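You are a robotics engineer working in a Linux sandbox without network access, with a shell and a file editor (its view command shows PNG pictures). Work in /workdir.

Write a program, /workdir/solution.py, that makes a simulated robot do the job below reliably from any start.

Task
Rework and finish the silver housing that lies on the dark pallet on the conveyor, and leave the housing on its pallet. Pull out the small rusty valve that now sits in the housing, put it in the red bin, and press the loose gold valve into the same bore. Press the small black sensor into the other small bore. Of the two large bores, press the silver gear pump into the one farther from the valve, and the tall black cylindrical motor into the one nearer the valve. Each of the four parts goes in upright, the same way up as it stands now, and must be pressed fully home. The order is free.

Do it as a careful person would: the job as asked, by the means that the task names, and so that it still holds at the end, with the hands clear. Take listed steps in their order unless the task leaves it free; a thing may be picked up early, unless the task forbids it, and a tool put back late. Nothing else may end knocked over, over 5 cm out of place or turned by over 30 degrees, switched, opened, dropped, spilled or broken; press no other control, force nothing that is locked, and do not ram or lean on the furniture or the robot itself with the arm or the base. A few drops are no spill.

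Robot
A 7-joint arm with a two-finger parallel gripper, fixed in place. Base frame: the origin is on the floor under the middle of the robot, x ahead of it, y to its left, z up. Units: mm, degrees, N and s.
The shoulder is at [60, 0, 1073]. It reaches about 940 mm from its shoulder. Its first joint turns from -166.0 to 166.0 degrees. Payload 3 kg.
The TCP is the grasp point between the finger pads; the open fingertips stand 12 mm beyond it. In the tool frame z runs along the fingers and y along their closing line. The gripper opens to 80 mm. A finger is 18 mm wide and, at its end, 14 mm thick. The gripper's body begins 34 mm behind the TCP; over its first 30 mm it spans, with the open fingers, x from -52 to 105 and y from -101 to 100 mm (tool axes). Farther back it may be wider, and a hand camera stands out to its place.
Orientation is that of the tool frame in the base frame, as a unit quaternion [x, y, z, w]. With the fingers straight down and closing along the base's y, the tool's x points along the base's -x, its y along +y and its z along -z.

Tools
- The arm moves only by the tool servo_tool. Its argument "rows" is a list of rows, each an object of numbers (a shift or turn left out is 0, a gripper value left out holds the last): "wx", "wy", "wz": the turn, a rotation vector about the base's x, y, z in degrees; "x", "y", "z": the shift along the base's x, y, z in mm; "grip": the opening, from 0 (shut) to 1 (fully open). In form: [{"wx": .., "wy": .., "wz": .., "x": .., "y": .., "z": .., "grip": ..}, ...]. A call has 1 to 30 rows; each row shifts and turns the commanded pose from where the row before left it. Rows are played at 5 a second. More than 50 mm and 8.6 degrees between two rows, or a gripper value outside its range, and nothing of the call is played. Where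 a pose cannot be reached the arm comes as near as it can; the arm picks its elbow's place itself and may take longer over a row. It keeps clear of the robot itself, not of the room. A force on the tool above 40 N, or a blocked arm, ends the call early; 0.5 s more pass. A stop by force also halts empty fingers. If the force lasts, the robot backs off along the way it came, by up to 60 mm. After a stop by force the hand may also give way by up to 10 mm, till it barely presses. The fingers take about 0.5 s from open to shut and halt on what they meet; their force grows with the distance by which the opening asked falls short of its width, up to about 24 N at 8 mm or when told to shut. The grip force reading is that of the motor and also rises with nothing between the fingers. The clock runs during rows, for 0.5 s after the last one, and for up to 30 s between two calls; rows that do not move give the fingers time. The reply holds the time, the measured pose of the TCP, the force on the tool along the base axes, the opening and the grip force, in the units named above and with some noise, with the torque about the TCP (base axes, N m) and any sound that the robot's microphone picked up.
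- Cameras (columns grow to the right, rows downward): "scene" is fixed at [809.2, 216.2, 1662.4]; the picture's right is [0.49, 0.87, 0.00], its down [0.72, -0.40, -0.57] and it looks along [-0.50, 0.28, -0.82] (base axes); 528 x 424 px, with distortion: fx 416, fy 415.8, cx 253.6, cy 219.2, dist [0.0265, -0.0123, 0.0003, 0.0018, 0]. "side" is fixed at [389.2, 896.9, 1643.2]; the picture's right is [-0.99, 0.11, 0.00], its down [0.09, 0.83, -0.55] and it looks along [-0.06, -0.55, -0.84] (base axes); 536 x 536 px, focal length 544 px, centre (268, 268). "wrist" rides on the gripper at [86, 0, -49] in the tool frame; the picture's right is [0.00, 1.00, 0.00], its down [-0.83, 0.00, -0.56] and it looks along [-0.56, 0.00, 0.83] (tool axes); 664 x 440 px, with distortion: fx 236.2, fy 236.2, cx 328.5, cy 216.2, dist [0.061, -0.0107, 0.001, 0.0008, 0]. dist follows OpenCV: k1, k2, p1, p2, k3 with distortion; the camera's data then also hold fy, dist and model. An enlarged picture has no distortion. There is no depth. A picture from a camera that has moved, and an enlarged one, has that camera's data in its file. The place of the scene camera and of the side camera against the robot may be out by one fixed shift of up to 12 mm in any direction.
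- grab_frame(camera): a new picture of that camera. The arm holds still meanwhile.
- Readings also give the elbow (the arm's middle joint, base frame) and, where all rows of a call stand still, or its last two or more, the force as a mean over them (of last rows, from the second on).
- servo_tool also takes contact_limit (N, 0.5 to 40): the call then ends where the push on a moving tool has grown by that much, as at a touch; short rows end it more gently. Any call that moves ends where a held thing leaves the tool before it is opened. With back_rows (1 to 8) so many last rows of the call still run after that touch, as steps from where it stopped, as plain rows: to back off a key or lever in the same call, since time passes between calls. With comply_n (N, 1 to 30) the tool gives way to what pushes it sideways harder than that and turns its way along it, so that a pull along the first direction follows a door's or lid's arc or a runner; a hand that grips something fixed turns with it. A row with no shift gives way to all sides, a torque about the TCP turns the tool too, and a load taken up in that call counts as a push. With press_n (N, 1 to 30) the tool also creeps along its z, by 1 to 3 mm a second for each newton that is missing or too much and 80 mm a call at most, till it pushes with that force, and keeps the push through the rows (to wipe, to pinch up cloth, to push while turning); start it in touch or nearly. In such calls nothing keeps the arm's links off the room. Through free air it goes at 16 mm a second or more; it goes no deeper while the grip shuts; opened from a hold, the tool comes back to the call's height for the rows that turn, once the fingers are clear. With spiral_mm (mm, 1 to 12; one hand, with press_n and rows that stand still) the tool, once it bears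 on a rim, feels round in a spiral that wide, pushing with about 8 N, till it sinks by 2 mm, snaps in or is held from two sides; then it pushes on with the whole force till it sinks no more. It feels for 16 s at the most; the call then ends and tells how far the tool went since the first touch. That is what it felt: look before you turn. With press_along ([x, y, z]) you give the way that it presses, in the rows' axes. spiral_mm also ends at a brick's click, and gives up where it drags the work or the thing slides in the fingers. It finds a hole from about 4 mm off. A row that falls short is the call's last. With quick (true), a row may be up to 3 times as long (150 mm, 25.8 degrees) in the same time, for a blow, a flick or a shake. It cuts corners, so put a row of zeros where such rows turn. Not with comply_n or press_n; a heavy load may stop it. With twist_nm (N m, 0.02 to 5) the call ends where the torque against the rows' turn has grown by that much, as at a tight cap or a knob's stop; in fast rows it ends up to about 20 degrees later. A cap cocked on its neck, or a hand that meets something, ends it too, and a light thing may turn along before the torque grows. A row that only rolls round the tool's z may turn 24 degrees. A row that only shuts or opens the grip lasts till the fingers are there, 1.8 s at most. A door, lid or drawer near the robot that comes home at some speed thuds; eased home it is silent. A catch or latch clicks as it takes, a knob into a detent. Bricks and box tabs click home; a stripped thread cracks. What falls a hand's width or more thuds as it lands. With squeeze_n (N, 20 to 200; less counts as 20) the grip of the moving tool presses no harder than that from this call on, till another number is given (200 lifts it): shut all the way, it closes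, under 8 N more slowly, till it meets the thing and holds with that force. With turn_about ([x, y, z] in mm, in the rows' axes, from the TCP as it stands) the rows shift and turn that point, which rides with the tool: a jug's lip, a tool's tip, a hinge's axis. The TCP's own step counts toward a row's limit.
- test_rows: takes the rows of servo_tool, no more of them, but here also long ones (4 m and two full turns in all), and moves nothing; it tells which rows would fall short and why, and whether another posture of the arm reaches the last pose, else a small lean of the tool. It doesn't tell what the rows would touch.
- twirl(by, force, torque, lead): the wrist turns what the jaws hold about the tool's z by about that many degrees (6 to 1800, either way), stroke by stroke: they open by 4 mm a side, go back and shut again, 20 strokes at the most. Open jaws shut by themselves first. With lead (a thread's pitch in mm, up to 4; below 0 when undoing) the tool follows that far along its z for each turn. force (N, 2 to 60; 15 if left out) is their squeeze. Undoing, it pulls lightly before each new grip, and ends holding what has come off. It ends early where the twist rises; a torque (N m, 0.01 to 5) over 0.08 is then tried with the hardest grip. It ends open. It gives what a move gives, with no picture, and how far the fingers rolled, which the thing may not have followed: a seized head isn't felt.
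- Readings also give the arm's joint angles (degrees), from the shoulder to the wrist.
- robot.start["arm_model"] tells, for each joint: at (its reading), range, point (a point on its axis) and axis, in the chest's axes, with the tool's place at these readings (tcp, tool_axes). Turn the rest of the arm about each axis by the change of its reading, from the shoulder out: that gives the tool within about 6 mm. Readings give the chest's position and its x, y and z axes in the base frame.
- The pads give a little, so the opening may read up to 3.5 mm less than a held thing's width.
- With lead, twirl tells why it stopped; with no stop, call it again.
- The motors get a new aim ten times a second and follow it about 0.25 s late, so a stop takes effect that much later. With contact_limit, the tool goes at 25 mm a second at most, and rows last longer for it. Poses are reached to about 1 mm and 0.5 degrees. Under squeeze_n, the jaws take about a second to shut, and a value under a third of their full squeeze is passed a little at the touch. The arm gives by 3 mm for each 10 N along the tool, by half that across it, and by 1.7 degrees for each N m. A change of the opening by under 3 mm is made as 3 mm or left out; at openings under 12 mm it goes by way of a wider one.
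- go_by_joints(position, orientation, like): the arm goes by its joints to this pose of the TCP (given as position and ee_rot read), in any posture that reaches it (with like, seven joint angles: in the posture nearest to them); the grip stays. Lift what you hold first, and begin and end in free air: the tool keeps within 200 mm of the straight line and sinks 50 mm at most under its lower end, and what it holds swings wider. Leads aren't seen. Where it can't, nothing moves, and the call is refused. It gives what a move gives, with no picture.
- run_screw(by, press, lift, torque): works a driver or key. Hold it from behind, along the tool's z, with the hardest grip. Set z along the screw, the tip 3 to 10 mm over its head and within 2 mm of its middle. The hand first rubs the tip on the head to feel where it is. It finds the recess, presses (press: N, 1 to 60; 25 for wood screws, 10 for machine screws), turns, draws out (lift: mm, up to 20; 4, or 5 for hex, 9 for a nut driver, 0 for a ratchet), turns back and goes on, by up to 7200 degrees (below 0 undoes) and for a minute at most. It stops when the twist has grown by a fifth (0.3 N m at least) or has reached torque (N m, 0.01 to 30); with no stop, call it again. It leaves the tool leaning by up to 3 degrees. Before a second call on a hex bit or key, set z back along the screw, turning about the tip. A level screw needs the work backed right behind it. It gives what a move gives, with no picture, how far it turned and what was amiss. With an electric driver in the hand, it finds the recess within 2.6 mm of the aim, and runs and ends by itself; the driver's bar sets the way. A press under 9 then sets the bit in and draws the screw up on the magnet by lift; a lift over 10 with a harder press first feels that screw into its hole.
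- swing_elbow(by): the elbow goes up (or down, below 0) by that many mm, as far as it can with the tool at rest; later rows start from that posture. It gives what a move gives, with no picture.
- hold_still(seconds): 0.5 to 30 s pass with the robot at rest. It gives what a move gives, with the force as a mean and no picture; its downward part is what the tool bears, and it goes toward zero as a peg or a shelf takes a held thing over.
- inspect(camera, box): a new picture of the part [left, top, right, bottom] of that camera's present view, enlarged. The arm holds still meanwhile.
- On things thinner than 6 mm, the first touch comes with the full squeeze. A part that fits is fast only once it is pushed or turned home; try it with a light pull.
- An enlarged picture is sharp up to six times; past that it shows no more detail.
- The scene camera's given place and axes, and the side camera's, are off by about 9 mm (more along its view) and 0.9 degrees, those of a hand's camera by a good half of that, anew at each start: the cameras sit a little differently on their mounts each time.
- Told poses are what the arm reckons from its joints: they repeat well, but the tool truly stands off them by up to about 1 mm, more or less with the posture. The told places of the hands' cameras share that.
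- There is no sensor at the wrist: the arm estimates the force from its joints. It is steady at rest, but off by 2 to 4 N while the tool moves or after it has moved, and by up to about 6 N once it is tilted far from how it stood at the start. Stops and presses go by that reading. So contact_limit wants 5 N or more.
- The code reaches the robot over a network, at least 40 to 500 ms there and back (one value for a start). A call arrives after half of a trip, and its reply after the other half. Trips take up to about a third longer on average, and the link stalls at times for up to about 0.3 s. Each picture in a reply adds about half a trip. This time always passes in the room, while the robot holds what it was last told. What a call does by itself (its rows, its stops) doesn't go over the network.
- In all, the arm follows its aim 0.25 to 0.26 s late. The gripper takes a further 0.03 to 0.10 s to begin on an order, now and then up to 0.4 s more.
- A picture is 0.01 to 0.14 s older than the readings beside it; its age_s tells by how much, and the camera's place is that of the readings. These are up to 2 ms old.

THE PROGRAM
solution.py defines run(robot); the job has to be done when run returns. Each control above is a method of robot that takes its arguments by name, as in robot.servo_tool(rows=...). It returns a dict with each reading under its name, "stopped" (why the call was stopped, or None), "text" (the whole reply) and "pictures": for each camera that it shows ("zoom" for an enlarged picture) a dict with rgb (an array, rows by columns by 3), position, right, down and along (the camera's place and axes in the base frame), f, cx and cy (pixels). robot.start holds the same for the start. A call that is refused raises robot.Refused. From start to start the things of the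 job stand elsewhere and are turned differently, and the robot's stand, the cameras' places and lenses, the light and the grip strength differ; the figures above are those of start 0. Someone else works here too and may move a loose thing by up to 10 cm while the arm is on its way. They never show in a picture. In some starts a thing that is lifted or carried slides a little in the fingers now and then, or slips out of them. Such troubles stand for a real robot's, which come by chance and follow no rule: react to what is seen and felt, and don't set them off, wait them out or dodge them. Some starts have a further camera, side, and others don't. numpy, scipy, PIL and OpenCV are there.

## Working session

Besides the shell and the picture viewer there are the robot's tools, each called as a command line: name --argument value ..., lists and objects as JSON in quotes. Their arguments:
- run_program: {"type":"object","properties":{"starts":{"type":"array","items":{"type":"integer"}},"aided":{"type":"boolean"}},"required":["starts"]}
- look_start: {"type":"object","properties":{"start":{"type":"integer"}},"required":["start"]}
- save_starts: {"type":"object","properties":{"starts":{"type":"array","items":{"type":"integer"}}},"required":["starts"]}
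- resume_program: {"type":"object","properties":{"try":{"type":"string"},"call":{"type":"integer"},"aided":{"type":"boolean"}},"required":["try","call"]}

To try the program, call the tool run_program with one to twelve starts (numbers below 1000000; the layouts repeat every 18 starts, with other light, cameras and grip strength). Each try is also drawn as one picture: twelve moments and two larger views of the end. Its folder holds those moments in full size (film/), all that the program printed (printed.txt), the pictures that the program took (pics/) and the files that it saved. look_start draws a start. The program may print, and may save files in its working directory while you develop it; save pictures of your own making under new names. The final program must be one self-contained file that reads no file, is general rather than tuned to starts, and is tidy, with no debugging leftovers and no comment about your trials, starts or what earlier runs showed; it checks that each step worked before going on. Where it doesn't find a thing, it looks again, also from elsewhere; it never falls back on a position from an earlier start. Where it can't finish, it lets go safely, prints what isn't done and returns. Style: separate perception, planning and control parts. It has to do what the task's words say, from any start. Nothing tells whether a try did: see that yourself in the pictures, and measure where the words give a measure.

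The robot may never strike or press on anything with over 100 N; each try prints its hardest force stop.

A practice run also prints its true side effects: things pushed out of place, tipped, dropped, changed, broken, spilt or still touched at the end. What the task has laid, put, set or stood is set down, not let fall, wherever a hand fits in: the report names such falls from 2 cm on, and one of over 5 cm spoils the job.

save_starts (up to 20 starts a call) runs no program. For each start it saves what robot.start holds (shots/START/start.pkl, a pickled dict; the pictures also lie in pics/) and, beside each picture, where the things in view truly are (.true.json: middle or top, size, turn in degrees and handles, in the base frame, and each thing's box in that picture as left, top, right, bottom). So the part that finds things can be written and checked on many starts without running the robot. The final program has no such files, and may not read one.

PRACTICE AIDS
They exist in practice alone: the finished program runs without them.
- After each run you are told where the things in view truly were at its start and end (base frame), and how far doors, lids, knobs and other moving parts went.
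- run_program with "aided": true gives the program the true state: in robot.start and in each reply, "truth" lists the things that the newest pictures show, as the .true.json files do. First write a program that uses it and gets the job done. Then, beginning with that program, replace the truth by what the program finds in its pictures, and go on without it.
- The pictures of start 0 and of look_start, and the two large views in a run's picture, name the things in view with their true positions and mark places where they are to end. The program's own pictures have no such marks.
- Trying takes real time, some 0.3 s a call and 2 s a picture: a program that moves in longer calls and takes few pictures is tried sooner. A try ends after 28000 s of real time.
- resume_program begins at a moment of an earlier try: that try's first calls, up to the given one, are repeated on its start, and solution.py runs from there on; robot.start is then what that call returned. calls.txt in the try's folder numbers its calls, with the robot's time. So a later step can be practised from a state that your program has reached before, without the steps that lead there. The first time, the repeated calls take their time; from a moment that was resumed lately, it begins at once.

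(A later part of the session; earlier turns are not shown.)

```bash
cd /workdir; cat src/e_job.py
```

```text
# ======================================================================================
# The job
# ======================================================================================

HOME_TOLERANCE = 1.5
WIDTH_TOLERANCE = 6.0
SEARCHES = 3               # of the whole workplace for a part that has gone missing
# Where the foot is tried, from the bore's middle, when it catches on the rim.
PECKS = np.vstack([NO_SHIFT, ring(1.8, 0, 6)[[0, 3, 1, 4, 2, 5]], ring(3.5, 0, 8)])


class Job:
    """What looking and working share: the robot, the world and the part in the hand."""

    def __init__(self, robot):
        self.arm = Arm(robot)
        self.cameras = Cameras(robot, self.arm)
        self.world = None
        self.part = self.grasp = None

    @property
    def held_frame(self):
        return self.arm.pose @ self.grasp.held

    def holding_at(self, frame):
        """The tool's pose that puts the held part at this pose."""
        return frame @ inverse(self.grasp.held)

    def follow_route(self, goal):
        load = None if self.part is None else self.part.corners(self.grasp.held)
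        for waypoint in route(self.world, self.arm.pose, goal, load):
            self.arm.move(waypoint, 35 if load is None else 22)

    def untwist(self):
        """Withdraws the hand as far as the arm can, and there gives the arm a fresh posture."""
        rest = rest_pose(self.world)
        with suppress(OutOfReach):
            self.follow_route(shifted(self.arm.pose, rest[:3, 3] - self.arm.pose[:3, 3]))
        self.arm.untwist(rest)

    def travel(self, goal):
        """Goes up and across to a pose over the goal."""
        try:
            self.follow_route(goal)
        except OutOfReach:
            self.untwist()
            self.follow_route(goal)


class Scout:
    """Moves the hand camera about to keep the world up to date."""

    def __init__(self, job):
        self.job, self.arm, self.cameras = job, job.arm, job.cameras
        self.sightings = []
        self.survey_poses = []
        self.last_survey = {}      # for each part, the last pictures in which it was in its place
        self.searches = Counter()

    @property
    def world(self):
        return self.job.world

    def spot_housing(self):
        """A rough pose of the housing from any camera. Moves the arm while none shows it."""
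        for lookout in (self.arm.pose, *lookouts(self.arm.pose)):
            self.arm.move(lookout)
            views = {name: self.cameras.wide(name) for name in self.cameras.first}
            for height in USUAL_HEIGHTS:
                guesses = [(score, name, guess) for name, view in views.items()
                           for score, guess in spot_housing(view, height)]
                for _, name, guess in sorted(guesses, key=lambda entry: -entry[0])[:3]:
                    view = self.cameras.close_up(carry(guess, HOUSING.corners), 40, name)
                    support, frame = sight_housing(view, guess)
                    if support > SURE:
                        return frame
        raise Setback("the housing is not in sight")

    def find_housing(self):
        """Locates the housing and, by looking at it from several sides, the hand camera."""
        rough = self.spot_housing()
        self.job.world = self.world or World(rough)
        self.world.housing, self.sightings = rough, []
        visited = 0
        while visited < len(poses := calibration_poses(self.world)):
            self.job.travel(poses[visited])
            visited += 1
            corners = carry(self.world.housing, HOUSING.rim_corners)
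            view = self.cameras.close_up(corners, 25 if self.sightings else 70)
            support, frame = sight_housing(view, self.world.housing)
            if support > SURE:
                self.world.housing = self.world.housing if self.sightings else frame
                self.sightings.append((view, view.project(carry(frame, HOUSING.rim_corners))))
        self.calibrate(height_doubt=30)

    def calibrate(self, height_doubt):
        if len(self.sightings) >= 3:
            support, housing, mount = calibrate(self.sightings, self.world.housing,
                                                self.cameras.mount, height_doubt)
            if support > SURE:
                self.world.housing, self.cameras.mount = housing, mount
                return
        self.sightings = []
        raise Setback("the views of the housing do not agree")

    def check_housing(self, others=()):
        """Follows a small shift of the housing. Tells whether it is still seen there."""
        view = self.cameras.close_up(carry(self.world.housing, HOUSING.rim_corners), 12)
        support, frame = fit_pose(HOUSING, self.world.housing, [view], RESTING,
                                  [*self.world.blockers(but=HOUSING), *others], blur=0.3)
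        if support > SURE:
            self.world.housing = frame
        return support > SURE

    def share_seen(self, part, frame, tool):
        lens = self.cameras.lens(tool=tool)
        return lens.share_in_view(part.shape, frame, self.world.blockers(but=part))

    def viewpoints(self, part, frame):
        """Poses from which the part would show well: the present one if it will do, then others."""
        enough = 0.55 if self.world.is_seated(frame) else 0.8
        if self.share_seen(part, frame, self.arm.pose) > enough:
            yield self.arm.pose
        head = carry(frame, part.height * UP)
        poses = viewing_poses(self.world, head, (0, 45, -45, 90, -90, 135), 170, 25)
        yield from sorted(poses or ring_of_views(self.world, head),
                          key=lambda tool: -round(self.share_seen(part, frame, tool), 1))

    def sight(self, part, guess):
        """Takes a close look for the part about the guess, from where the hand is."""
        view = self.cameras.close_up(part.corners(guess), 8)
        return sight_part(part, guess, [view], self.world.blockers(but=part))

    def examine(self, part, guess):
        """Notes the part's pose if it is seen about the guess, and tells whether it was."""
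        for tool in itertools.islice(self.viewpoints(part, guess), 2):
            if gap(tool, self.arm.pose) > 1:
                self.job.travel(tool)
            support, frame = self.sight(part, guess)
            if support > SURE:
                self.world.parts[part] = frame
                return True
        return False

    def examine_spot(self, part, spot):
        """Looks from three sides for the part near this point, however it may lie."""
        proxy = upright(spot - part.shape.middle / 2)
        poses = sorted(ring_of_views(self.world, spot),
                       key=lambda tool: -round(1.5 * self.share_seen(part, proxy, tool)))
        views = []
        for tool in poses[:3]:
            self.job.travel(tool)
            views.append(self.cameras.close_up(spot[None], part.height / 2 + 30))
        if not views:
            return 0, proxy
        others = self.world.blockers(but=part)
        _, frame = sight_fallen(part, spot, views, others)
        support, frame = sight_part(part, settled(self.world, part, frame), views, others)
        return 0 if self.world.is_taken(part.middle(frame)) else support, frame

    def survey(self):
        """Wide pictures of the workplace, from the same poses each time."""
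        self.survey_poses = self.survey_poses or survey_poses(self.world)
        views = []
        for tool in self.survey_poses:
            self.job.travel(tool)
            self.arm.move(tool, tolerance=1)
            views.append(self.cameras.wide())
        return views

    def take_stock(self):
        """Checks that everything is where it was, and searches for what is not."""
        for tool in self.overviews((0, 45, 90))[:1] if self.sightings else ():
            self.job.travel(tool)
        if not (self.sightings and self.world.bores and self.check_housing()):
            self.find_housing()
        world = self.world
        for part, frame in list(world.parts.items()):
            if not (part is OLD_VALVE and world.in_bin(part) or self.examine(part, frame)):
                world.remove(part)
        if world.bin is None:
            self.find_bin()
        self.search_pallet((0, 90))
        survey = self.survey()
        for part in world.missing():
            if part in self.last_survey and self.searches[part] < SEARCHES:
                self.searches[part] += 1
                self.search_changes(part, survey)
        self.search_pallet((-60, 45, 150))
        for part in world.parts:
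            self.last_survey[part], self.searches[part] = survey, 0

    def search_changes(self, part, survey):
        """Looks for a lost part where the pictures have changed since it was in its place."""
        world = self.world
        last = part.middle(world.last_rest[part])
        changes = spot_changes(part, self.last_survey[part], survey, resting_points(world, part))
        spots = sorted(itertools.islice(changes, 5),
                       key=lambda spot: np.linalg.norm((spot - last)[:2]) < part.radius + 8)
        best_support = SURE
        for spot in (*spots, last):
            support, frame = self.examine_spot(part, spot)
            if support > best_support:
                best_support, found = support, frame
            if support > CERTAIN:
                break
        if best_support > SURE:
            world.parts[part] = found

    def overviews(self, sides):
        middle = carry(self.world.conveyor, 40 * UP)
        return viewing_poses(self.world, middle, sides, 290, 20)

    def search_pallet(self, sides):
        """Looks for missing parts that stand on the pallet or in their bores."""
        views = []
        for tool in self.overviews(sides) if self.world.missing() else ():
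            self.job.travel(tool)
            views.append(self.cameras.wide())
        for part in self.world.missing() if views else ():
            any(self.examine(part, guess) for guess in self.guesses(part, views))

    def guesses(self, part, views):
        world = self.world
        if part is OLD_VALVE and not world.bores:
            for bore in SMALL_BORES:
                world.assign_bores(bore)
                yield world.seat(bore)
            world.bores = {}
            return
        taken = Obstacles([footprint(other, frame) for other, frame in world.parts.items()]
                          + [slab(world.housing, (-90, 90), (-60, 60), 1)])
        pallet = Obstacles(world.supports()[:1])

        def allowed(points):
            return (pallet.offsets(points)[0][0] < 0) & (taken.offsets(points)[0].min(0) > 5)

        for _, guess in spot_standing(part, views, world.housing[:3, 3], allowed):
            yield guess
        if part in world.bores and not world.is_taken(part.middle(world.seat(world.bores[part]))):
            yield world.seat(world.bores[part])

    def check_bin(self, guess, others=()):
        view = self.cameras.close_up(carry(guess, BIN.corners), 20)
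        support, frame = sight_bin(guess, view, others)
        if support > SURE:
            self.world.bin = frame
        return support > SURE

    def bin_guesses(self):
        """Where to look for the bin: where it was, where a camera sees red, along the line."""
        line = shifted(self.world.conveyor, -TRAY_DEPTH * UP)
        if self.world.bin is not None:
            yield self.world.bin[:3, 3]
        for name in self.cameras.first:
            for guess in spot_bin(self.cameras.wide(name), line[2, 3]):
                along, across, _ = carry(inverse(line), guess[:3, 3])
                if abs(across) < 120:
                    yield carry(line, (along, 0, 0))
        yield from carry(line, block((300, 500, -300, -500), (0,), (0,)))

    def find_bin(self):
        for place in self.bin_guesses():
            for tool in viewing_poses(self.world, place, (0, -45, 45), 270, 15)[:2]:
                self.job.travel(tool)
                if any(map(self.check_bin, spot_bin(self.cameras.wide(), place[2]))):
                    return
        raise Setback("the red bin is not in sight")


class Fitter:
    """Handles the parts."""

    def __init__(self, job, scout):
        self.job, self.scout, self.arm = job, scout, job.arm
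        self.height_felt = False
        self.failed = []           # the tool's poses in grasps that have failed

    @property
    def world(self):
        return self.job.world

    def touch(self, part, point, force, depth):
        """Pushes shut fingertips down on this point. Gives the height at which they stop."""
        tool = pressing_pose(self.world, part, point, self.arm.pose)
        if tool is None:
            raise NoRoom("the fingertips have no room to press")
        self.job.travel(tool)
        self.arm.grip(0)
        self.arm.move(shifted(tool, 12 * UP), 20, tolerance=0.8)
        self.arm.feel(shifted(tool, -depth * UP), force, 1.5)
        height = self.arm.pose[2, 3] - tip_depth(self.arm.pose)
        self.arm.move(shifted(tool, 20 * UP), 15, tolerance=5)
        return height

    def feel_height(self):
        """Settles the housing's height, which pictures tell least well, by touching a rim."""
        bore = self.world.bores[SENSOR]
        rim = carry(self.world.seat(bore), STEM_LENGTH * UP)
        rise = self.touch(None, rim, TOUCH, 10) - rim[2]
        if abs(rise) < 6:
            self.world.housing = shifted(self.world.housing, rise * UP)
            self.world.parts = {part: shifted(frame, rise * UP)
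                                for part, frame in self.world.parts.items()}
            self.scout.calibrate(height_doubt=0.01)

    def choose(self, options, in_hand=False):
        """The first of the moves that the arm itself finds within its reach."""
        refused = set()
        for move in itertools.islice(options, 3000):
            grasp, release = move.grasp.tool, move.release
            keys = posture_key(grasp), posture_key(grasp) + posture_key(release)
            if refused.isdisjoint(keys):
                approach = [] if in_hand else [*route(self.world, self.arm.pose, grasp), grasp]
                carried = [shifted(grasp, 60 * UP), shifted(release, 60 * UP), release]
                if self.arm.can_follow(approach + carried[in_hand:]):
                    return move
                refused.add(keys[in_hand or self.arm.can_follow(approach)])
            if len(refused) > 60:
                break
        raise NoRoom("no grasp has room and is within reach")

    def aim(self, part, grasp):
        """The grasp, corrected by a look from where the hand is."""
        known = self.world.parts[part]
        if self.scout.share_seen(part, known, self.arm.pose) < 0.45:
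            return grasp
        support, frame = self.scout.sight(part, known)
        shift = part.middle(frame) - part.middle(known)
        if support < LIKELY or np.linalg.norm(shift) > 3:
            raise Setback(f"the {part.name} is no longer where it was")
        self.world.parts[part] = shifted(known, shift)
        return replace(grasp, tool=shifted(grasp.tool, shift))

    def over(self, part, tool):
        """This pose of the tool, raised until the fingertips are clear of the part."""
        top = footprint(part, self.world.parts[part]).top
        return at_height(tool, top + 12 + tip_depth(tool) + 40 * abs(tool[2, 1]))

    def pick(self, part, grasp):
        self.failed.append(grasp.tool)
        self.job.travel(grasp.tool)
        grasp = self.aim(part, grasp)
        self.arm.grip(grasp.opening)
        self.arm.move(self.over(part, grasp.tool), 25, tolerance=1)
        grasp = self.aim(part, grasp)
        if not self.arm.feel(grasp.tool, step=3):
            self.arm.move(grasp.tool, 4, tolerance=0.6)
        elif gap(self.arm.pose, grasp.tool) > 3:
            raise Setback(f"the hand met something on its way down to the {part.name}")
        self.arm.grip(0)
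        if abs(self.arm.opening - grasp.width) > WIDTH_TOLERANCE:
            self.arm.grip(grasp.opening)
            raise Setback(f"the fingers have not closed on the {part.name} as planned")
        self.failed.pop()
        self.world.remove(part)
        self.job.part = part
        self.job.grasp = replace(grasp, held=inverse(self.arm.pose) @ grasp.tool @ grasp.held)
        self.arm.move(shifted(grasp.tool, (STEM_LENGTH + 7) * UP), 8)
        self.check_hold()

    def check_hold(self):
        """Measures how the part sits in the fingers. Tells whether it has swung there."""
        part, grasp, tool = self.job.part, self.job.grasp, self.arm.pose
        if not self.holds():
            raise Setback(f"the {part.name} is not in the fingers")
        held, others = grasp.held, self.world.blockers()
        for most_swing, needed in ((12, SURE), (60, CERTAIN)):
            corners = np.vstack([part.corners(tool @ pose(turn=(0, swing, 0)) @ grasp.held)
                                 for swing in (12 - most_swing, 0, most_swing - 12)])
            view = self.job.cameras.close_up(np.vstack([corners, corners - 15 * UP]), 3)
            support, seen = sight_held(part, tool, grasp.held, view, others, most_swing)
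            if support > needed:
                held = seen
                break
        self.job.grasp = replace(grasp, tool=tool, held=held, cost=0)
        return grasp.held[:3, 2] @ held[:3, 2] < np.cos(np.radians(3))

    def holds(self):
        return abs(self.arm.opening - self.job.grasp.width) < WIDTH_TOLERANCE

    def plan_release(self, targets):
        """The best of the targets for the part as it is held now."""
        part, grasp = self.job.part, replace(self.job.grasp, tool=self.arm.pose)
        options = moves(self.world, part, [grasp], targets(self.world, part, self.job.held_frame),
                        in_hand=True)
        return self.choose(options, in_hand=True).target

    def bring_over(self, targets):
        """Carries the part until it is over a target, planning anew if it swings in the fingers."""
        for _ in range(3):
            target = self.plan_release(targets)
            self.job.travel(self.job.holding_at(shifted(target.frame, STEM_LENGTH * UP)))
            if not self.check_hold():
                return target
        raise Setback(f"the {self.job.part.name} keeps swinging in the fingers")

    def let_go(self):
        part = self.job.part
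        self.world.parts[part] = self.job.held_frame
        self.job.part = None
        self.arm.grip(self.job.grasp.loosened(part))
        self.arm.move(self.over(part, self.arm.pose), 10, tolerance=5)

    def set_down(self, frame):
        """Lowers the held part to this pose or until it is borne, and lets go."""
        self.arm.move(self.job.holding_at(shifted(frame, 20 * UP)), 15, tolerance=1)
        self.arm.feel(self.job.holding_at(shifted(frame, -4 * UP)), step=2.5)
        self.let_go()

    def insert(self, target):
        """Finds the bore with the held part's foot and pushes the part in."""
        job, part = self.job, self.job.part
        seat = self.world.seat(self.world.bores[part])
        rim = seat[2, 3] + STEM_LENGTH
        self.arm.move(job.holding_at(at_height(target, rim + 15)), 15, tolerance=1)
        self.check_hold()
        self.scout.check_housing([(part.shape, job.held_frame)])
        shift = self.world.seat(self.world.bores[part])[:3, 3] - seat[:3, 3]
        for peck in PECKS:
            place = shifted(target, shift + peck)
            self.arm.move(job.holding_at(at_height(place, rim + 4)), 4, tolerance=0.5)
            self.arm.feel(job.holding_at(shifted(place, -6 * UP)))
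            self.check_hold()
            if job.held_frame[2, 3] < rim - 8:
                self.let_go()
                self.world.parts[part] = shifted(at_height(target, seat[2, 3]), shift)
                return
        raise Setback(f"the {part.name} does not enter its bore")

    def press_home(self, part):
        seat = self.world.seat(self.world.bores[part])
        home = carry(seat, part.height * UP)
        shortfalls = (self.touch(part, home, force, STEM_LENGTH) - home[2] for force in PRESSES)
        if not any(-4 < short < HOME_TOLERANCE for short in shortfalls):
            raise Setback(f"the {part.name} is not home")
        self.world.parts[part] = upright(seat[:3, 3], yaw_of(self.world.parts[part]))
        self.world.pressed.add(part)

    def discard(self, target):
        """Checks the bin under the held part, sets the part down in it and looks that it is in."""
        part, expected = self.job.part, self.world.bin
        seen = self.scout.check_bin(expected, [(part.shape, self.job.held_frame)])
        if not seen:
            self.scout.find_bin()
        if not seen or gap(expected, self.world.bin) > 2.5:
            target = self.bring_over(bin_targets)
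        self.set_down(target.frame)
        if not self.scout.examine(part, self.world.parts[part]):
            self.world.remove(part)

    def work_on(self, part):
        """Puts the part where the job wants it, or else where it can be taken better."""
        if not self.height_felt:
            self.height_felt = True
            self.feel_height()
        if part is OLD_VALVE or not self.world.in_bore(part):
            frame = self.world.parts[part]
            options = moves(self.world, part, grasps(part, frame, self.failed),
                            all_targets(self.world, part, frame))
            self.pick(part, self.choose(options).grasp)
            target = self.bring_over(all_targets)
            if not target.final:
                return self.set_down(target.frame)
            if part is OLD_VALVE:
                return self.discard(target)
            self.insert(target.frame)
        self.press_home(part)

    def empty_hand(self):
        """Sets down what the hand still holds, draws it up and opens it."""
        job = self.job
        if job.part is not None:
            self.arm.grip(0)
        if job.part is not None and self.holds():
            with suppress(NoRoom):
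                self.arm.move(shifted(self.arm.pose, 30 * UP), 10, tolerance=10)
                self.set_down(self.bring_over(spare_targets).frame)
        if job.part is not None and self.arm.opening > 5:
            self.arm.feel(shifted(self.arm.pose, -300 * UP), step=3)
            self.arm.grip(min(self.arm.opening + 12, FULL_OPENING))
        job.part = None
        if job.world is not None:
            job.travel(self.arm.pose)
            if self.arm.twisted:
                job.untwist()
        self.arm.grip(FULL_OPENING)


def run(robot):
    job = Job(robot)
    scout = Scout(job)
    fitter = Fitter(job, scout)
    agenda = Agenda()
    while agenda.begin_round():
        try:
            fitter.empty_hand()
            scout.take_stock()
            if part := agenda.take_next(job.world):
                fitter.work_on(part)
                agenda.note_success()
        except (Setback, robot.Refused) as setback:
            print(f"Setback: {setback}")
            agenda.note_setback(setback)
    with suppress(Setback, robot.Refused):
        fitter.empty_hand()
    undone = [part.name for part in ALL_PARTS if not (job.world and job.world.is_done(part))]
    print("Not done: " + ", ".join(undone) if undone else "The housing is finished.")
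```

```bash
cd /workdir; for s in 113 114 122; do echo "=== $s"; ls runs/021_start$s; cat runs/021_start$s/printed.txt | head -20; grep -n -i "stop\|force" runs/021_start$s/calls.txt | head -10; done
```

```text
=== 113
calls.txt
film
film.png
log.txt
ov_001.jpg
ov_002.jpg
ov_003.jpg
ov_004.jpg
ov_005.jpg
ov_006.jpg
ov_007.jpg
ov_008.jpg
ov_009.jpg
ov_010.jpg
ov_011.jpg
ov_012.jpg
ov_013.jpg
ov_014.jpg
ov_015.jpg
ov_016.jpg
ov_017.jpg
ov_018.jpg
ov_019.jpg
ov_020.jpg
ov_021.jpg
ov_022.jpg
ov_023.jpg
ov_024.jpg
ov_025.jpg
ov_026.jpg
ov_027.jpg
ov_028.jpg
ov_029.jpg
ov_030.jpg
ov_031.jpg
ov_032.jpg
ov_033.jpg
ov_034.jpg
ov_035.jpg
ov_036.jpg
ov_037.jpg
ov_038.jpg
ov_039.jpg
ov_040.jpg
ov_041.jpg
ov_042.jpg
ov_043.jpg
ov_044.jpg
ov_045.jpg
ov_046.jpg
ov_047.jpg
ov_048.jpg
ov_049.jpg
ov_050.jpg
ov_051.jpg
ov_052.jpg
ov_053.jpg
ov_054.jpg
ov_055.jpg
ov_056.jpg
ov_057.jpg
ov_058.jpg
ov_059.jpg
ov_060.jpg
ov_061.jpg
ov_062.jpg
pics
printed.txt
solution.py
The housing is finished.
=== 114
calls.txt
film
film.png
log.txt
ov_001.jpg
ov_002.jpg
ov_003.jpg
ov_004.jpg
ov_005.jpg
ov_006.jpg
ov_007.jpg
ov_008.jpg
ov_009.jpg
ov_010.jpg
ov_011.jpg
ov_012.jpg
ov_013.jpg
ov_014.jpg
ov_015.jpg
ov_016.jpg
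ov_017.jpg
ov_018.jpg
ov_019.jpg
ov_020.jpg
ov_021.jpg
ov_022.jpg
ov_023.jpg
ov_024.jpg
ov_025.jpg
ov_026.jpg
ov_027.jpg
ov_028.jpg
ov_029.jpg
ov_030.jpg
ov_031.jpg
ov_032.jpg
ov_033.jpg
ov_034.jpg
ov_035.jpg
ov_036.jpg
ov_037.jpg
ov_038.jpg
ov_039.jpg
ov_040.jpg
ov_041.jpg
ov_042.jpg
ov_043.jpg
ov_044.jpg
ov_045.jpg
ov_046.jpg
ov_047.jpg
ov_048.jpg
ov_049.jpg
ov_050.jpg
ov_051.jpg
ov_052.jpg
ov_053.jpg
ov_054.jpg
ov_055.jpg
ov_056.jpg
ov_057.jpg
ov_058.jpg
pics
printed.txt
solution.py
The housing is finished.
=== 122
calls.txt
film
film.png
log.txt
ov_001.jpg
ov_002.jpg
ov_003.jpg
ov_004.jpg
ov_005.jpg
ov_006.jpg
ov_007.jpg
ov_008.jpg
ov_009.jpg
ov_010.jpg
ov_011.jpg
ov_012.jpg
ov_013.jpg
ov_014.jpg
ov_015.jpg
ov_016.jpg
ov_017.jpg
ov_018.jpg
ov_019.jpg
ov_020.jpg
ov_021.jpg
ov_022.jpg
ov_023.jpg
ov_024.jpg
ov_025.jpg
ov_026.jpg
ov_027.jpg
ov_028.jpg
ov_029.jpg
ov_030.jpg
ov_031.jpg
ov_032.jpg
ov_033.jpg
ov_034.jpg
ov_035.jpg
ov_036.jpg
ov_037.jpg
ov_038.jpg
ov_039.jpg
ov_040.jpg
ov_041.jpg
ov_042.jpg
ov_043.jpg
ov_044.jpg
ov_045.jpg
ov_046.jpg
ov_047.jpg
ov_048.jpg
ov_049.jpg
ov_050.jpg
ov_051.jpg
ov_052.jpg
ov_053.jpg
ov_054.jpg
ov_055.jpg
ov_056.jpg
ov_057.jpg
ov_058.jpg
ov_059.jpg
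ov_060.jpg
ov_061.jpg
ov_062.jpg
pics
printed.txt
solution.py
Setback: a move was stopped: stopped in row 5: the held thing left the tool; the commanded pose is now the measured one
The housing is finished.
```

```bash
cd /workdir; cat src/z_dev.py; grep -v "sight_housing\|  housing\|sight_part\|  grip\|feel False\|cannot follow\|NEXT" runs/021_start113/log.txt | cut -c1-190
```

```text
# ---------------- dev tail ----------------
import time as _t, pickle as _pk, builtins as _b, traceback as _tb
_run = run
_LOG = None; _JOB = [None]; _REC = []; _TRUTH = {}
def _log(*a):
    j = _JOB[0]
    _b.print('%6.1f' % (j.arm.reading['time_s'] if j else 0), *a, file=_LOG, flush=True)
def _loc(f):
    w = _JOB[0].world
    if w is None: return np.round(f[:3, 3], 1)
    g = inverse(w.conveyor) @ f
    return '(%.1f %.1f %.1f|y%.0f l%.1f)' % (*g[:3, 3], yaw_of(g), lean_of(g))
def _tl(f):
    s = tool_state(f); w = _JOB[0].world
    return '[%.1f %.1f %.1f az%.1f t%.1f r%.1f]' % (*(carry(inverse(w.conveyor), s[:3]) if w else s[:3]), *s[3:])
_NAMES = {'rusty valve': 'rusty valve with a torn seal', 'gold valve': 'non-return valve', 'sensor': 'clutch sensor', 'gear pump': 'gear pump', 'motor': 'pump motor'}
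def _err(part, f):
    t = _TRUTH.get(_NAMES[part.name])
    if not t: return ''
    return 'err %s tilt %s' % (np.round(carry(f, UP * part.height / 2) - t['centre'], 1), t['tilt'])
def _draw(tag, view, shape, f, others=()):
    im = (255 * (view.rgb / 255) ** .7).astype(np.uint8)
    for q in view.outline(shape, f, others)[1]: cv2.circle(im, tuple(np.round(q * 16).astype(int).tolist()), 14, (255, 0, 255), -1, cv2.LINE_AA, 4)
    cv2.putText(im, tag, (4, 22), 0, .7, (0, 255, 0), 2)
    _draw.n += 1; cv2.imwrite('ov_%03d.jpg' % _draw.n, im[..., ::-1], [1, 80]); return '#%d' % _draw.n
_draw.n = 0
def _pic(v): return dict(rgb=v.rgb, size=v.size, focal=v.focal, centre=v.centre, dist=v.distortion, told=v.told, mount=v.mount)
def _wrap(owner, name, after=None, before=None):
    f = owner[name] if isinstance(owner, dict) else getattr(owner, name)
    def g(*a, **k):
        if before: before(*a, **k)
        t = _t.process_time(); r = f(*a, **k)
        if after: after(r, _t.process_time() - t, *a, **k)
        return r
    if isinstance(owner, dict): owner[name] = g
    else: setattr(owner, name, g)
def _install(G):
    _wrap(Job, '__init__', lambda r, t, s, *a: _JOB.__setitem__(0, s))
    _wrap(G, 'sight_housing', lambda r, t, v, g: _log('sight_housing %.2f' % r[0], np.round(r[1][:3, 3], 1), round(yaw_of(r[1]), 1), 'cpu%.1f' % t))
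    _wrap(G, 'calibrate', lambda r, t, *a: _log('calibrate %.2f' % r[0], np.round(r[1][:3, 3], 1), round(yaw_of(r[1]), 2), np.round(r[2][:3, 3], 1), np.round(turn_between(np.eye(4), r[2]), 2)))
    for n in ('sight_part', 'sight_fallen'):
        if n in G: _wrap(G, n, lambda r, t, p, g, V, o, n=n: _log(' ', n, p.name, '%.2f' % r[0], _loc(r[1]), 'moved %.1f' % (gap(g, r[1]) if g.ndim == 2 else -1), _err(p, r[1]), _draw('%s %.2f' % (p.name, r[0]), V[-1], p.shape, r[1], o), 'cpu%.1f' % t))
    def held(r, t, p, tool, h, v, o, ms):
        d = (tool @ r[1])[:3, 3] - (tool @ h)[:3, 3]
        _log('  held', ms, p.name, '%.2f' % r[0], _loc(tool @ r[1]), 'foot change', np.round(d, 1), _err(p, tool @ r[1]), _draw('held %.2f' % r[0], v, p.shape, tool @ r[1], o), 'cpu%.1f' % t)
        if RECORD: _REC.append(dict(kind='held', part=p.name, tool=tool, held=h, view=_pic(v), opening=_JOB[0].arm.opening, truth=dict(_TRUTH), housing=_JOB[0].world.housing))
    _wrap(G, 'sight_held', held)
    _wrap(G, 'sight_bin', lambda r, t, g, v, o=(): _log('  bin %.2f' % r[0], _loc(r[1]), _draw('bin %.2f' % r[0], v, BIN, r[1], o)))
    _wrap(G, 'next_part', lambda r, t, *a: _log('NEXT', r.name, 'cpu%.1f' % t))
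    _wrap(Scout, 'check_housing', lambda r, t, s, *a: _log('  housing', r, np.round(s.world.housing[:3, 3], 2), round(yaw_of(s.world.housing), 2)))
    _wrap(Fitter, 'choose', lambda r, t, *a, **k: _log('move cost %.1f' % r.cost, r.target.final, r.grasp.width, r.grasp.opening, _tl(r.grasp.tool), _tl(r.release), 'cpu%.1f' % t))
    _wrap(Fitter, 'touch', lambda r, t, s, p, pt, *a: _log('touch', p and p.name, 'rise %.1f' % (r - pt[2])))
    _wrap(Arm, 'feel', lambda r, t, s, g, *a, **k: _log('  feel', r, _tl(s.pose), 'goal', _tl(g), s.reading['wrist_force'], s.opening))
    _wrap(Arm, 'grip', lambda r, t, s, o: _log('  grip', o, s.opening, _tl(s.pose)) if o == 0 else None)
    _wrap(Arm, 'untwist', lambda r, t, s, g: _log('UNTWISTED', s.reading['joint angles']), lambda s, g: _log('untwist from', s.reading['joint angles'], _tl(s.pose)))
    _wrap(Arm, 'can_follow', lambda r, t, *a: None if r else _log('  cannot follow'))
    _wrap(Arm, '_play', lambda r, t, s, *a, **k: _log('  !!', _tl(s.pose), [l for l in s.reading['text'].split('\n') if 'reach' in l or 'heard' in l or 'stopped' in l]) if (r and 'contact_limit' not in k) or 'heard' in s.reading['text'] or 'out of reach' in s.reading['text'] else None)
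class _Spy:
    def __init__(s, r): s._r = r; s.start = r.start; s.Refused = r.Refused
    def __getattr__(s, n):
        f = getattr(s._r, n)
        def g(**k):
            r = f(**k)
            if r.get('pictures'): _TRUTH.update({x['name']: x for x in r.get('truth') or []})
            return r
        return g
RECORD = False
def print(*a):
    _b.print(*a); _log('PRINT', *a)
def run(robot):
    global _LOG
    _LOG = open('log.txt', 'w'); np.set_printoptions(suppress=True)
    if not hasattr(_install, 'done'): _install(globals()); _install.done = 1
    try: _run(_Spy(robot))
    except Exception: _log(_tb.format_exc()); raise
    finally:
        if _REC: _pk.dump(_REC, open('rec.pkl', 'wb'))
  36.1 calibrate 0.73 [326.  537.5 877.5] -44.75 [-2.2 -0.5  2.5] [0.13 0.16 0.57]
  46.0   bin 0.85 (492.7 1.9 -66.0|y-179 l0.0) #1
  98.9   feel True [-0.1 -36.5 61.0 az225.2 t-0.2 r-0.2] goal [-0.0 -36.0 52.0 az225.0 t-0.0 r0.0] [1.3, -0.6, 0.6] 0.0
 100.1 touch None rise -1.1
 100.1 calibrate 0.73 [325.9 537.5 876.5] -44.6 [-2.6 -0.2  3.5] [0.36 0.28 0.46]
 100.1 move cost 0.8 True 20 35 [58.0 -34.4 64.0 az255.3 t-0.0 r0.0] [527.7 1.0 -19.4 az225.3 t-0.0 r0.0] cpu0.2
 113.3   held 12 rusty valve 0.45 (57.4 -35.0 57.2|y-0 l0.0) foot change [0. 0. 0.] err [0.2 0.3 0.2] tilt 0 #9 cpu0.2
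 113.3 move cost 0.7 True 20 35 [57.8 -34.7 98.8 az255.4 t-0.0 r0.0] [528.2 1.0 -19.8 az225.4 t-0.0 r0.0] cpu0.1
 122.8   held 12 rusty valve 0.32 (527.1 1.0 69.9|y-30 l0.1) foot change [0. 0. 0.] err [-0.1  1.1  0.9] tilt 0 #10 cpu0.3
 122.8   held 60 rusty valve 0.49 (527.1 1.0 69.9|y-30 l0.1) foot change [0. 0. 0.] err [-0.1  1.1 -0.1] tilt 0 #11 cpu1.1
 122.8   bin 0.66 (492.2 0.1 -64.9|y-179 l0.0) #12
 164.2 move cost 0.2 True 20 35 [79.7 93.9 42.0 az195.7 t-0.0 r0.0] [58.0 -34.0 64.0 az195.7 t-0.0 r-0.0] cpu0.0
 182.1   held 12 gold valve 0.43 (78.9 95.3 35.3|y60 l0.5) foot change [0. 0. 0.] err [1.1 1.6 0.3] tilt 1 #20 cpu0.2
 182.1 move cost 0.1 True 20 35 [79.9 95.4 77.1 az195.7 t0.1 r-0.1] [58.6 -34.0 63.8 az195.7 t-0.3 r0.2] cpu0.0
 186.5   held 12 gold valve 0.61 (57.7 -34.0 71.1|y60 l0.5) foot change [0. 0. 0.] err [1.2 0.5 0.1] tilt 1 #21 cpu0.2
 187.7   held 12 gold valve 0.57 (58.1 -33.6 65.0|y60 l0.2) foot change [0. 0. 0.] err [ 0.6  1.3 -0. ] tilt 1 #22 cpu0.2
 196.8   feel True [59.4 -33.4 63.5 az195.9 t-0.3 r0.4] goal [58.6 -34.0 57.8 az195.7 t-0.3 r0.2] [0.1, -0.3, 1.8] 19.4
 196.8   held 12 gold valve 0.52 (58.9 -33.4 21.7|y60 l0.2) foot change [0. 0. 0.] err [0.5 0.7 0.7] tilt 0 #23 cpu0.2
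 210.0   feel True [57.7 -33.9 76.9 az195.9 t0.3 r0.3] goal [58.0 -34.0 49.0 az195.9 t-0.0 r0.0] [1.5, -0.3, 3.0] 0.0
 211.2 touch gold valve rise -0.1
 238.4 move cost 3.3 True 21 40 [10.0 94.0 50.9 az315.4 t-30.0 r0.0] [0.0 -36.0 72.9 az315.4 t-30.0 r-0.0] cpu0.0
 254.8   held 12 sensor 0.60 (7.9 94.7 34.7|y-0 l0.5) foot change [0. 0. 0.] err [-1.1  1.6  0.7] tilt 0 #30 cpu0.2
 254.8 move cost 0.3 True 21 40 [8.0 94.7 85.8 az315.4 t-29.8 r-0.3] [0.4 -36.4 73.1 az315.4 t-30.1 r0.1] cpu0.0
 259.2   held 12 sensor 0.54 (0.3 -36.2 69.8|y0 l0.2) foot change [0. 0. 0.] err [-1.6  2.6 -0.2] tilt 1 #31 cpu0.2
 260.4   held 12 sensor 0.54 (0.2 -36.4 65.3|y-0 l0.1) foot change [0. 0. 0.] err [-1.7  2.5  0.3] tilt 1 #32 cpu0.2
 266.9   feel True [0.5 -36.6 101.1 az315.6 t-29.9 r0.2] goal [0.4 -36.4 67.1 az315.4 t-30.1 r0.1] [2.9, -0.3, 0.5] 19.4
 266.9   held 12 sensor 0.59 (0.3 -36.1 50.0|y-0 l0.3) foot change [0. 0. 0.] err [-1.6  2.7 -0. ] tilt 0 #33 cpu0.2
 272.5   feel True [2.2 -35.1 101.0 az316.0 t-29.8 r0.2] goal [1.7 -35.1 67.1 az315.4 t-30.1 r0.1] [1.3, 0.9, 1.7] 19.4
 272.5   held 12 sensor 0.57 (2.0 -34.6 49.9|y-0 l0.3) foot change [0. 0. 0.] err [-1.4  2.6 -0.1] tilt 0 #34 cpu0.2
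 275.8   feel True [-0.6 -37.0 101.0 az315.3 t-30.2 r-0.1] goal [-0.9 -37.6 67.1 az315.4 t-30.1 r0.1] [2.3, -0.8, 1.4] 19.4
 275.8   held 12 sensor 0.55 (-1.0 -36.8 49.9|y-1 l0.2) foot change [0. 0. 0.] err [-0.9  2.1  0.9] tilt 0 #35 cpu0.2
 281.4   feel True [-0.2 -34.6 101.0 az315.8 t-29.7 r0.2] goal [-0.1 -34.6 67.1 az315.4 t-30.1 r0.1] [1.0, 0.8, 3.3] 19.4
 281.4   held 12 sensor 0.56 (-0.3 -34.2 49.9|y-0 l0.4) foot change [0. 0. 0.] err [-1.8  2.6  0.9] tilt 1 #36 cpu0.2
 287.6   feel True [0.6 -37.5 100.9 az315.3 t-29.7 r0.2] goal [0.8 -38.1 67.1 az315.4 t-30.1 r0.1] [2.4, -0.6, 1.7] 19.4
 287.6   held 12 sensor 0.52 (0.6 -37.0 49.8|y-1 l0.4) foot change [0. 0. 0.] err [-1.1  2.  -0.2] tilt 1 #37 cpu0.2
 295.9   feel True [-1.2 -36.0 73.1 az315.2 t-30.1 r0.3] goal [-1.3 -35.9 67.1 az315.4 t-30.1 r0.1] [2.2, 0.6, 3.2] 19.4
 295.9   held 12 sensor 0.51 (-1.6 -35.4 22.0|y-1 l0.2) foot change [0. 0. 0.] err [-1.5  2.4 -0. ] tilt 0 #38 cpu0.2
 310.1   feel True [-1.0 -35.1 87.0 az315.5 t0.1 r0.4] goal [0.0 -36.0 59.0 az315.4 t-0.0 r0.0] [0.8, -0.2, 4.8] 0.0
 311.3 touch sensor rise 0.0
 338.4 move cost 0.0 True 60 74 [-80.1 -95.0 56.0 az225.4 t-0.0 r0.0] [-45.0 5.0 78.0 az225.4 t-0.0 r-0.0] cpu0.0
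 357.6   held 12 gear pump 0.63 (-80.7 -92.9 34.9|y1 l0.4) foot change [0. 0. 0.] err [1.  0.6 0.4] tilt 0 #45 cpu0.3
 357.6 move cost 0.0 True 60 74 [-80.9 -93.3 91.2 az225.5 t-0.3 r-0.0] [-45.4 4.9 78.3 az225.5 t0.1 r0.2] cpu0.0
 361.7   held 12 gear pump 0.62 (-45.2 4.8 69.8|y1 l0.2) foot change [0. 0. 0.] err [0.9 0.5 0.3] tilt 0 #46 cpu0.3
 363.0   held 12 gear pump 0.63 (-45.5 5.3 64.8|y1 l0.1) foot change [0. 0. 0.] err [1.  0.1 0.3] tilt 0 #47 cpu0.3
 372.7   feel True [-45.2 4.7 78.5 az225.5 t0.1 r0.3] goal [-45.4 4.9 72.3 az225.5 t0.1 r0.2] [1.2, -0.9, -2.9] 60.0
 372.7   held 12 gear pump 0.65 (-44.7 4.7 22.2|y1 l0.1) foot change [0. 0. 0.] err [0.9 0.3 0.7] tilt 0 #48 cpu0.3
 385.6   feel True [-45.3 5.7 116.0 az225.5 t0.1 r-0.2] goal [-45.0 5.0 88.0 az225.5 t-0.0 r0.0] [0.0, -0.6, 1.6] 0.0
 386.9 touch gear pump rise 0.0
 411.9 move cost 0.0 True 60 76 [-63.3 100.1 99.0 az230.8 t-0.0 r0.0] [35.0 18.0 121.0 az230.8 t0.0 r-0.0] cpu0.1
 432.3   held 12 motor 0.75 (-63.6 101.5 35.6|y96 l0.6) foot change [0. 0. 0.] err [-0.6  1.6  0.6] tilt 1 #55 cpu0.2
 432.3 move cost 0.0 True 60 76 [-62.9 102.0 134.0 az231.0 t0.3 r-0.3] [34.9 17.7 120.4 az231.0 t-0.2 r0.2] cpu0.0
 437.4   held 12 motor 0.74 (34.7 17.5 123.7|y96 l0.2) foot change [0. 0. 0.] err [-1.2  2.6  0.7] tilt 0 #56 cpu0.2
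 439.8   held 12 motor 0.77 (35.6 18.6 65.2|y96 l0.4) foot change [0. 0. 0.] err [-0.2  1.8  0.2] tilt 0 #57 cpu0.2
 449.2   feel True [35.5 17.9 120.4 az231.0 t0.0 r0.1] goal [34.9 17.7 114.4 az231.0 t-0.2 r0.2] [1.6, -1.0, -7.2] 60.0
 449.2   held 12 motor 0.74 (35.4 17.8 22.0|y96 l0.2) foot change [0. 0. 0.] err [-1.1  1.6 -0. ] tilt 0 #58 cpu0.2
 460.4   feel True [34.9 18.0 161.4 az231.1 t-0.2 r-0.1] goal [35.0 18.0 133.0 az231.0 t-0.0 r0.0] [1.1, -0.5, -0.1] 0.0
 461.6 touch motor rise 0.4
 487.1 PRINT The housing is finished.
```

```bash
cd /workdir; head -5 runs/021_start113/calls.txt; grep -n "contact_limit" runs/021_start113/calls.txt | cut -c1-220 | head -40; echo; grep -v "sight_housing\|  housing\|sight_part\|  grip\|feel False\|cannot follow\|NEXT\|held" runs/021_start114/log.txt | cut -c1-190
```

```text
1 0.8 s servo_tool
2 0.9 s grab_frame
3 1.1 s grab_frame
4 1.3 s grab_frame
5 2.7 s inspect

  36.4 calibrate 0.76 [290.8 571.6 876. ] -45.11 [ 4.5 -3.  -0.3] [-0.24 -0.   -0.15]
  45.9   bin 0.81 (231.0 4.8 -66.0|y-93 l0.0) #1
  92.1   feel True [-0.2 -35.7 62.3 az225.0 t0.0 r0.1] goal [-0.0 -36.0 52.0 az225.0 t-0.0 r0.0] [0.7, 0.8, 2.5] 0.0
  93.3 touch None rise 0.3
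  93.3 calibrate 0.76 [290.8 571.6 876.3] -45.19 [ 4.7 -3.1 -0.6] [-0.31 -0.06 -0.09]
  93.3 move cost 0.9 True 20 35 [58.2 -33.8 64.0 az314.9 t-0.0 r0.0] [232.7 40.1 -20.8 az314.9 t-0.0 r0.0] cpu0.3
 109.3 move cost 0.6 True 20 35 [57.7 -34.7 99.4 az314.6 t0.1 r0.1] [232.6 40.1 -20.2 az314.6 t0.1 r0.1] cpu0.1
 115.6   bin 0.81 (230.7 5.7 -66.3|y-93 l0.0) #13
 123.4   feel True [232.6 40.0 -19.0 az314.6 t0.1 r0.1] goal [232.6 40.1 -24.2 az314.6 t0.1 r0.1] [0.6, 1.3, 3.0] 19.3
 158.6 move cost 0.2 True 20 35 [79.8 94.2 42.0 az255.1 t-0.0 r0.0] [58.0 -34.0 64.0 az255.1 t-0.0 r-0.0] cpu0.0
 175.1 move cost 0.1 True 20 35 [78.7 95.5 76.6 az255.3 t-0.3 r0.1] [57.8 -34.0 64.5 az255.3 t-0.2 r-0.3] cpu0.0
 188.6   feel True [58.2 -34.1 64.3 az255.3 t-0.2 r-0.4] goal [57.8 -34.0 58.5 az255.3 t-0.2 r-0.3] [1.0, 0.9, 2.9] 19.3
 200.6   feel True [57.8 -34.0 76.9 az255.2 t0.1 r0.2] goal [58.0 -34.0 49.0 az255.2 t-0.0 r0.0] [0.4, 0.8, 4.7] 0.0
 201.9 touch gold valve rise -0.1
 228.5 move cost 0.5 True 21 40 [24.1 111.2 42.0 az303.6 t-0.0 r0.0] [-0.0 -36.0 64.0 az303.6 t-0.0 r-0.0] cpu0.0
 244.7 move cost 0.2 True 21 40 [23.7 111.4 77.5 az303.6 t-0.2 r0.3] [0.1 -36.2 63.8 az303.6 t-0.2 r0.3] cpu0.0
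 257.8   feel True [-0.5 -36.3 63.6 az304.0 t-0.3 r0.5] goal [0.1 -36.2 57.8 az303.6 t-0.2 r0.3] [0.9, -0.2, 1.7] 20.0
 271.1   feel True [-0.8 -35.4 87.1 az303.9 t-0.0 r0.3] goal [-0.0 -36.0 59.0 az304.0 t-0.0 r0.0] [0.1, 1.0, 4.6] 0.0
 272.3 touch sensor rise 0.1
 299.0 move cost 0.2 True 60 74 [-79.9 -94.9 56.0 az224.8 t-0.0 r0.0] [-45.0 5.0 78.0 az239.8 t-0.0 r-0.0] cpu0.0
 316.6 move cost 0.2 True 60 74 [-80.6 -94.6 90.8 az224.7 t-0.0 r-0.1] [-45.0 5.0 78.0 az239.7 t-0.2 r-0.2] cpu0.0
 331.7   feel True [-45.3 5.7 78.2 az239.8 t-0.0 r-0.3] goal [-45.0 5.0 72.0 az239.7 t-0.2 r-0.2] [0.3, 0.8, -1.3] 59.9
 344.6   feel True [-45.5 5.2 115.8 az239.8 t-0.1 r0.1] goal [-45.0 5.0 88.0 az239.8 t-0.0 r0.0] [0.1, -1.1, 5.7] 0.0
 345.8 touch gear pump rise -0.2
 369.9 move cost 0.0 True 60 76 [-79.7 94.0 99.0 az224.7 t-0.0 r0.0] [35.0 18.0 121.0 az224.7 t0.0 r-0.0] cpu0.1
 388.9 move cost 0.0 True 60 76 [-81.1 94.4 133.6 az224.7 t0.3 r-0.1] [35.1 18.3 121.4 az224.7 t-0.2 r0.2] cpu0.0
 406.2   feel True [34.4 18.3 121.9 az224.7 t-0.0 r0.3] goal [35.1 18.3 115.4 az224.7 t-0.2 r0.2] [-0.8, 1.6, -3.9] 59.9
 416.3   feel True [35.5 19.0 161.0 az224.7 t-0.1 r0.0] goal [35.0 18.0 133.0 az224.6 t-0.0 r0.0] [0.9, 1.5, 0.9] 0.0
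 417.6 touch motor rise -0.0
 441.5 PRINT The housing is finished.
```

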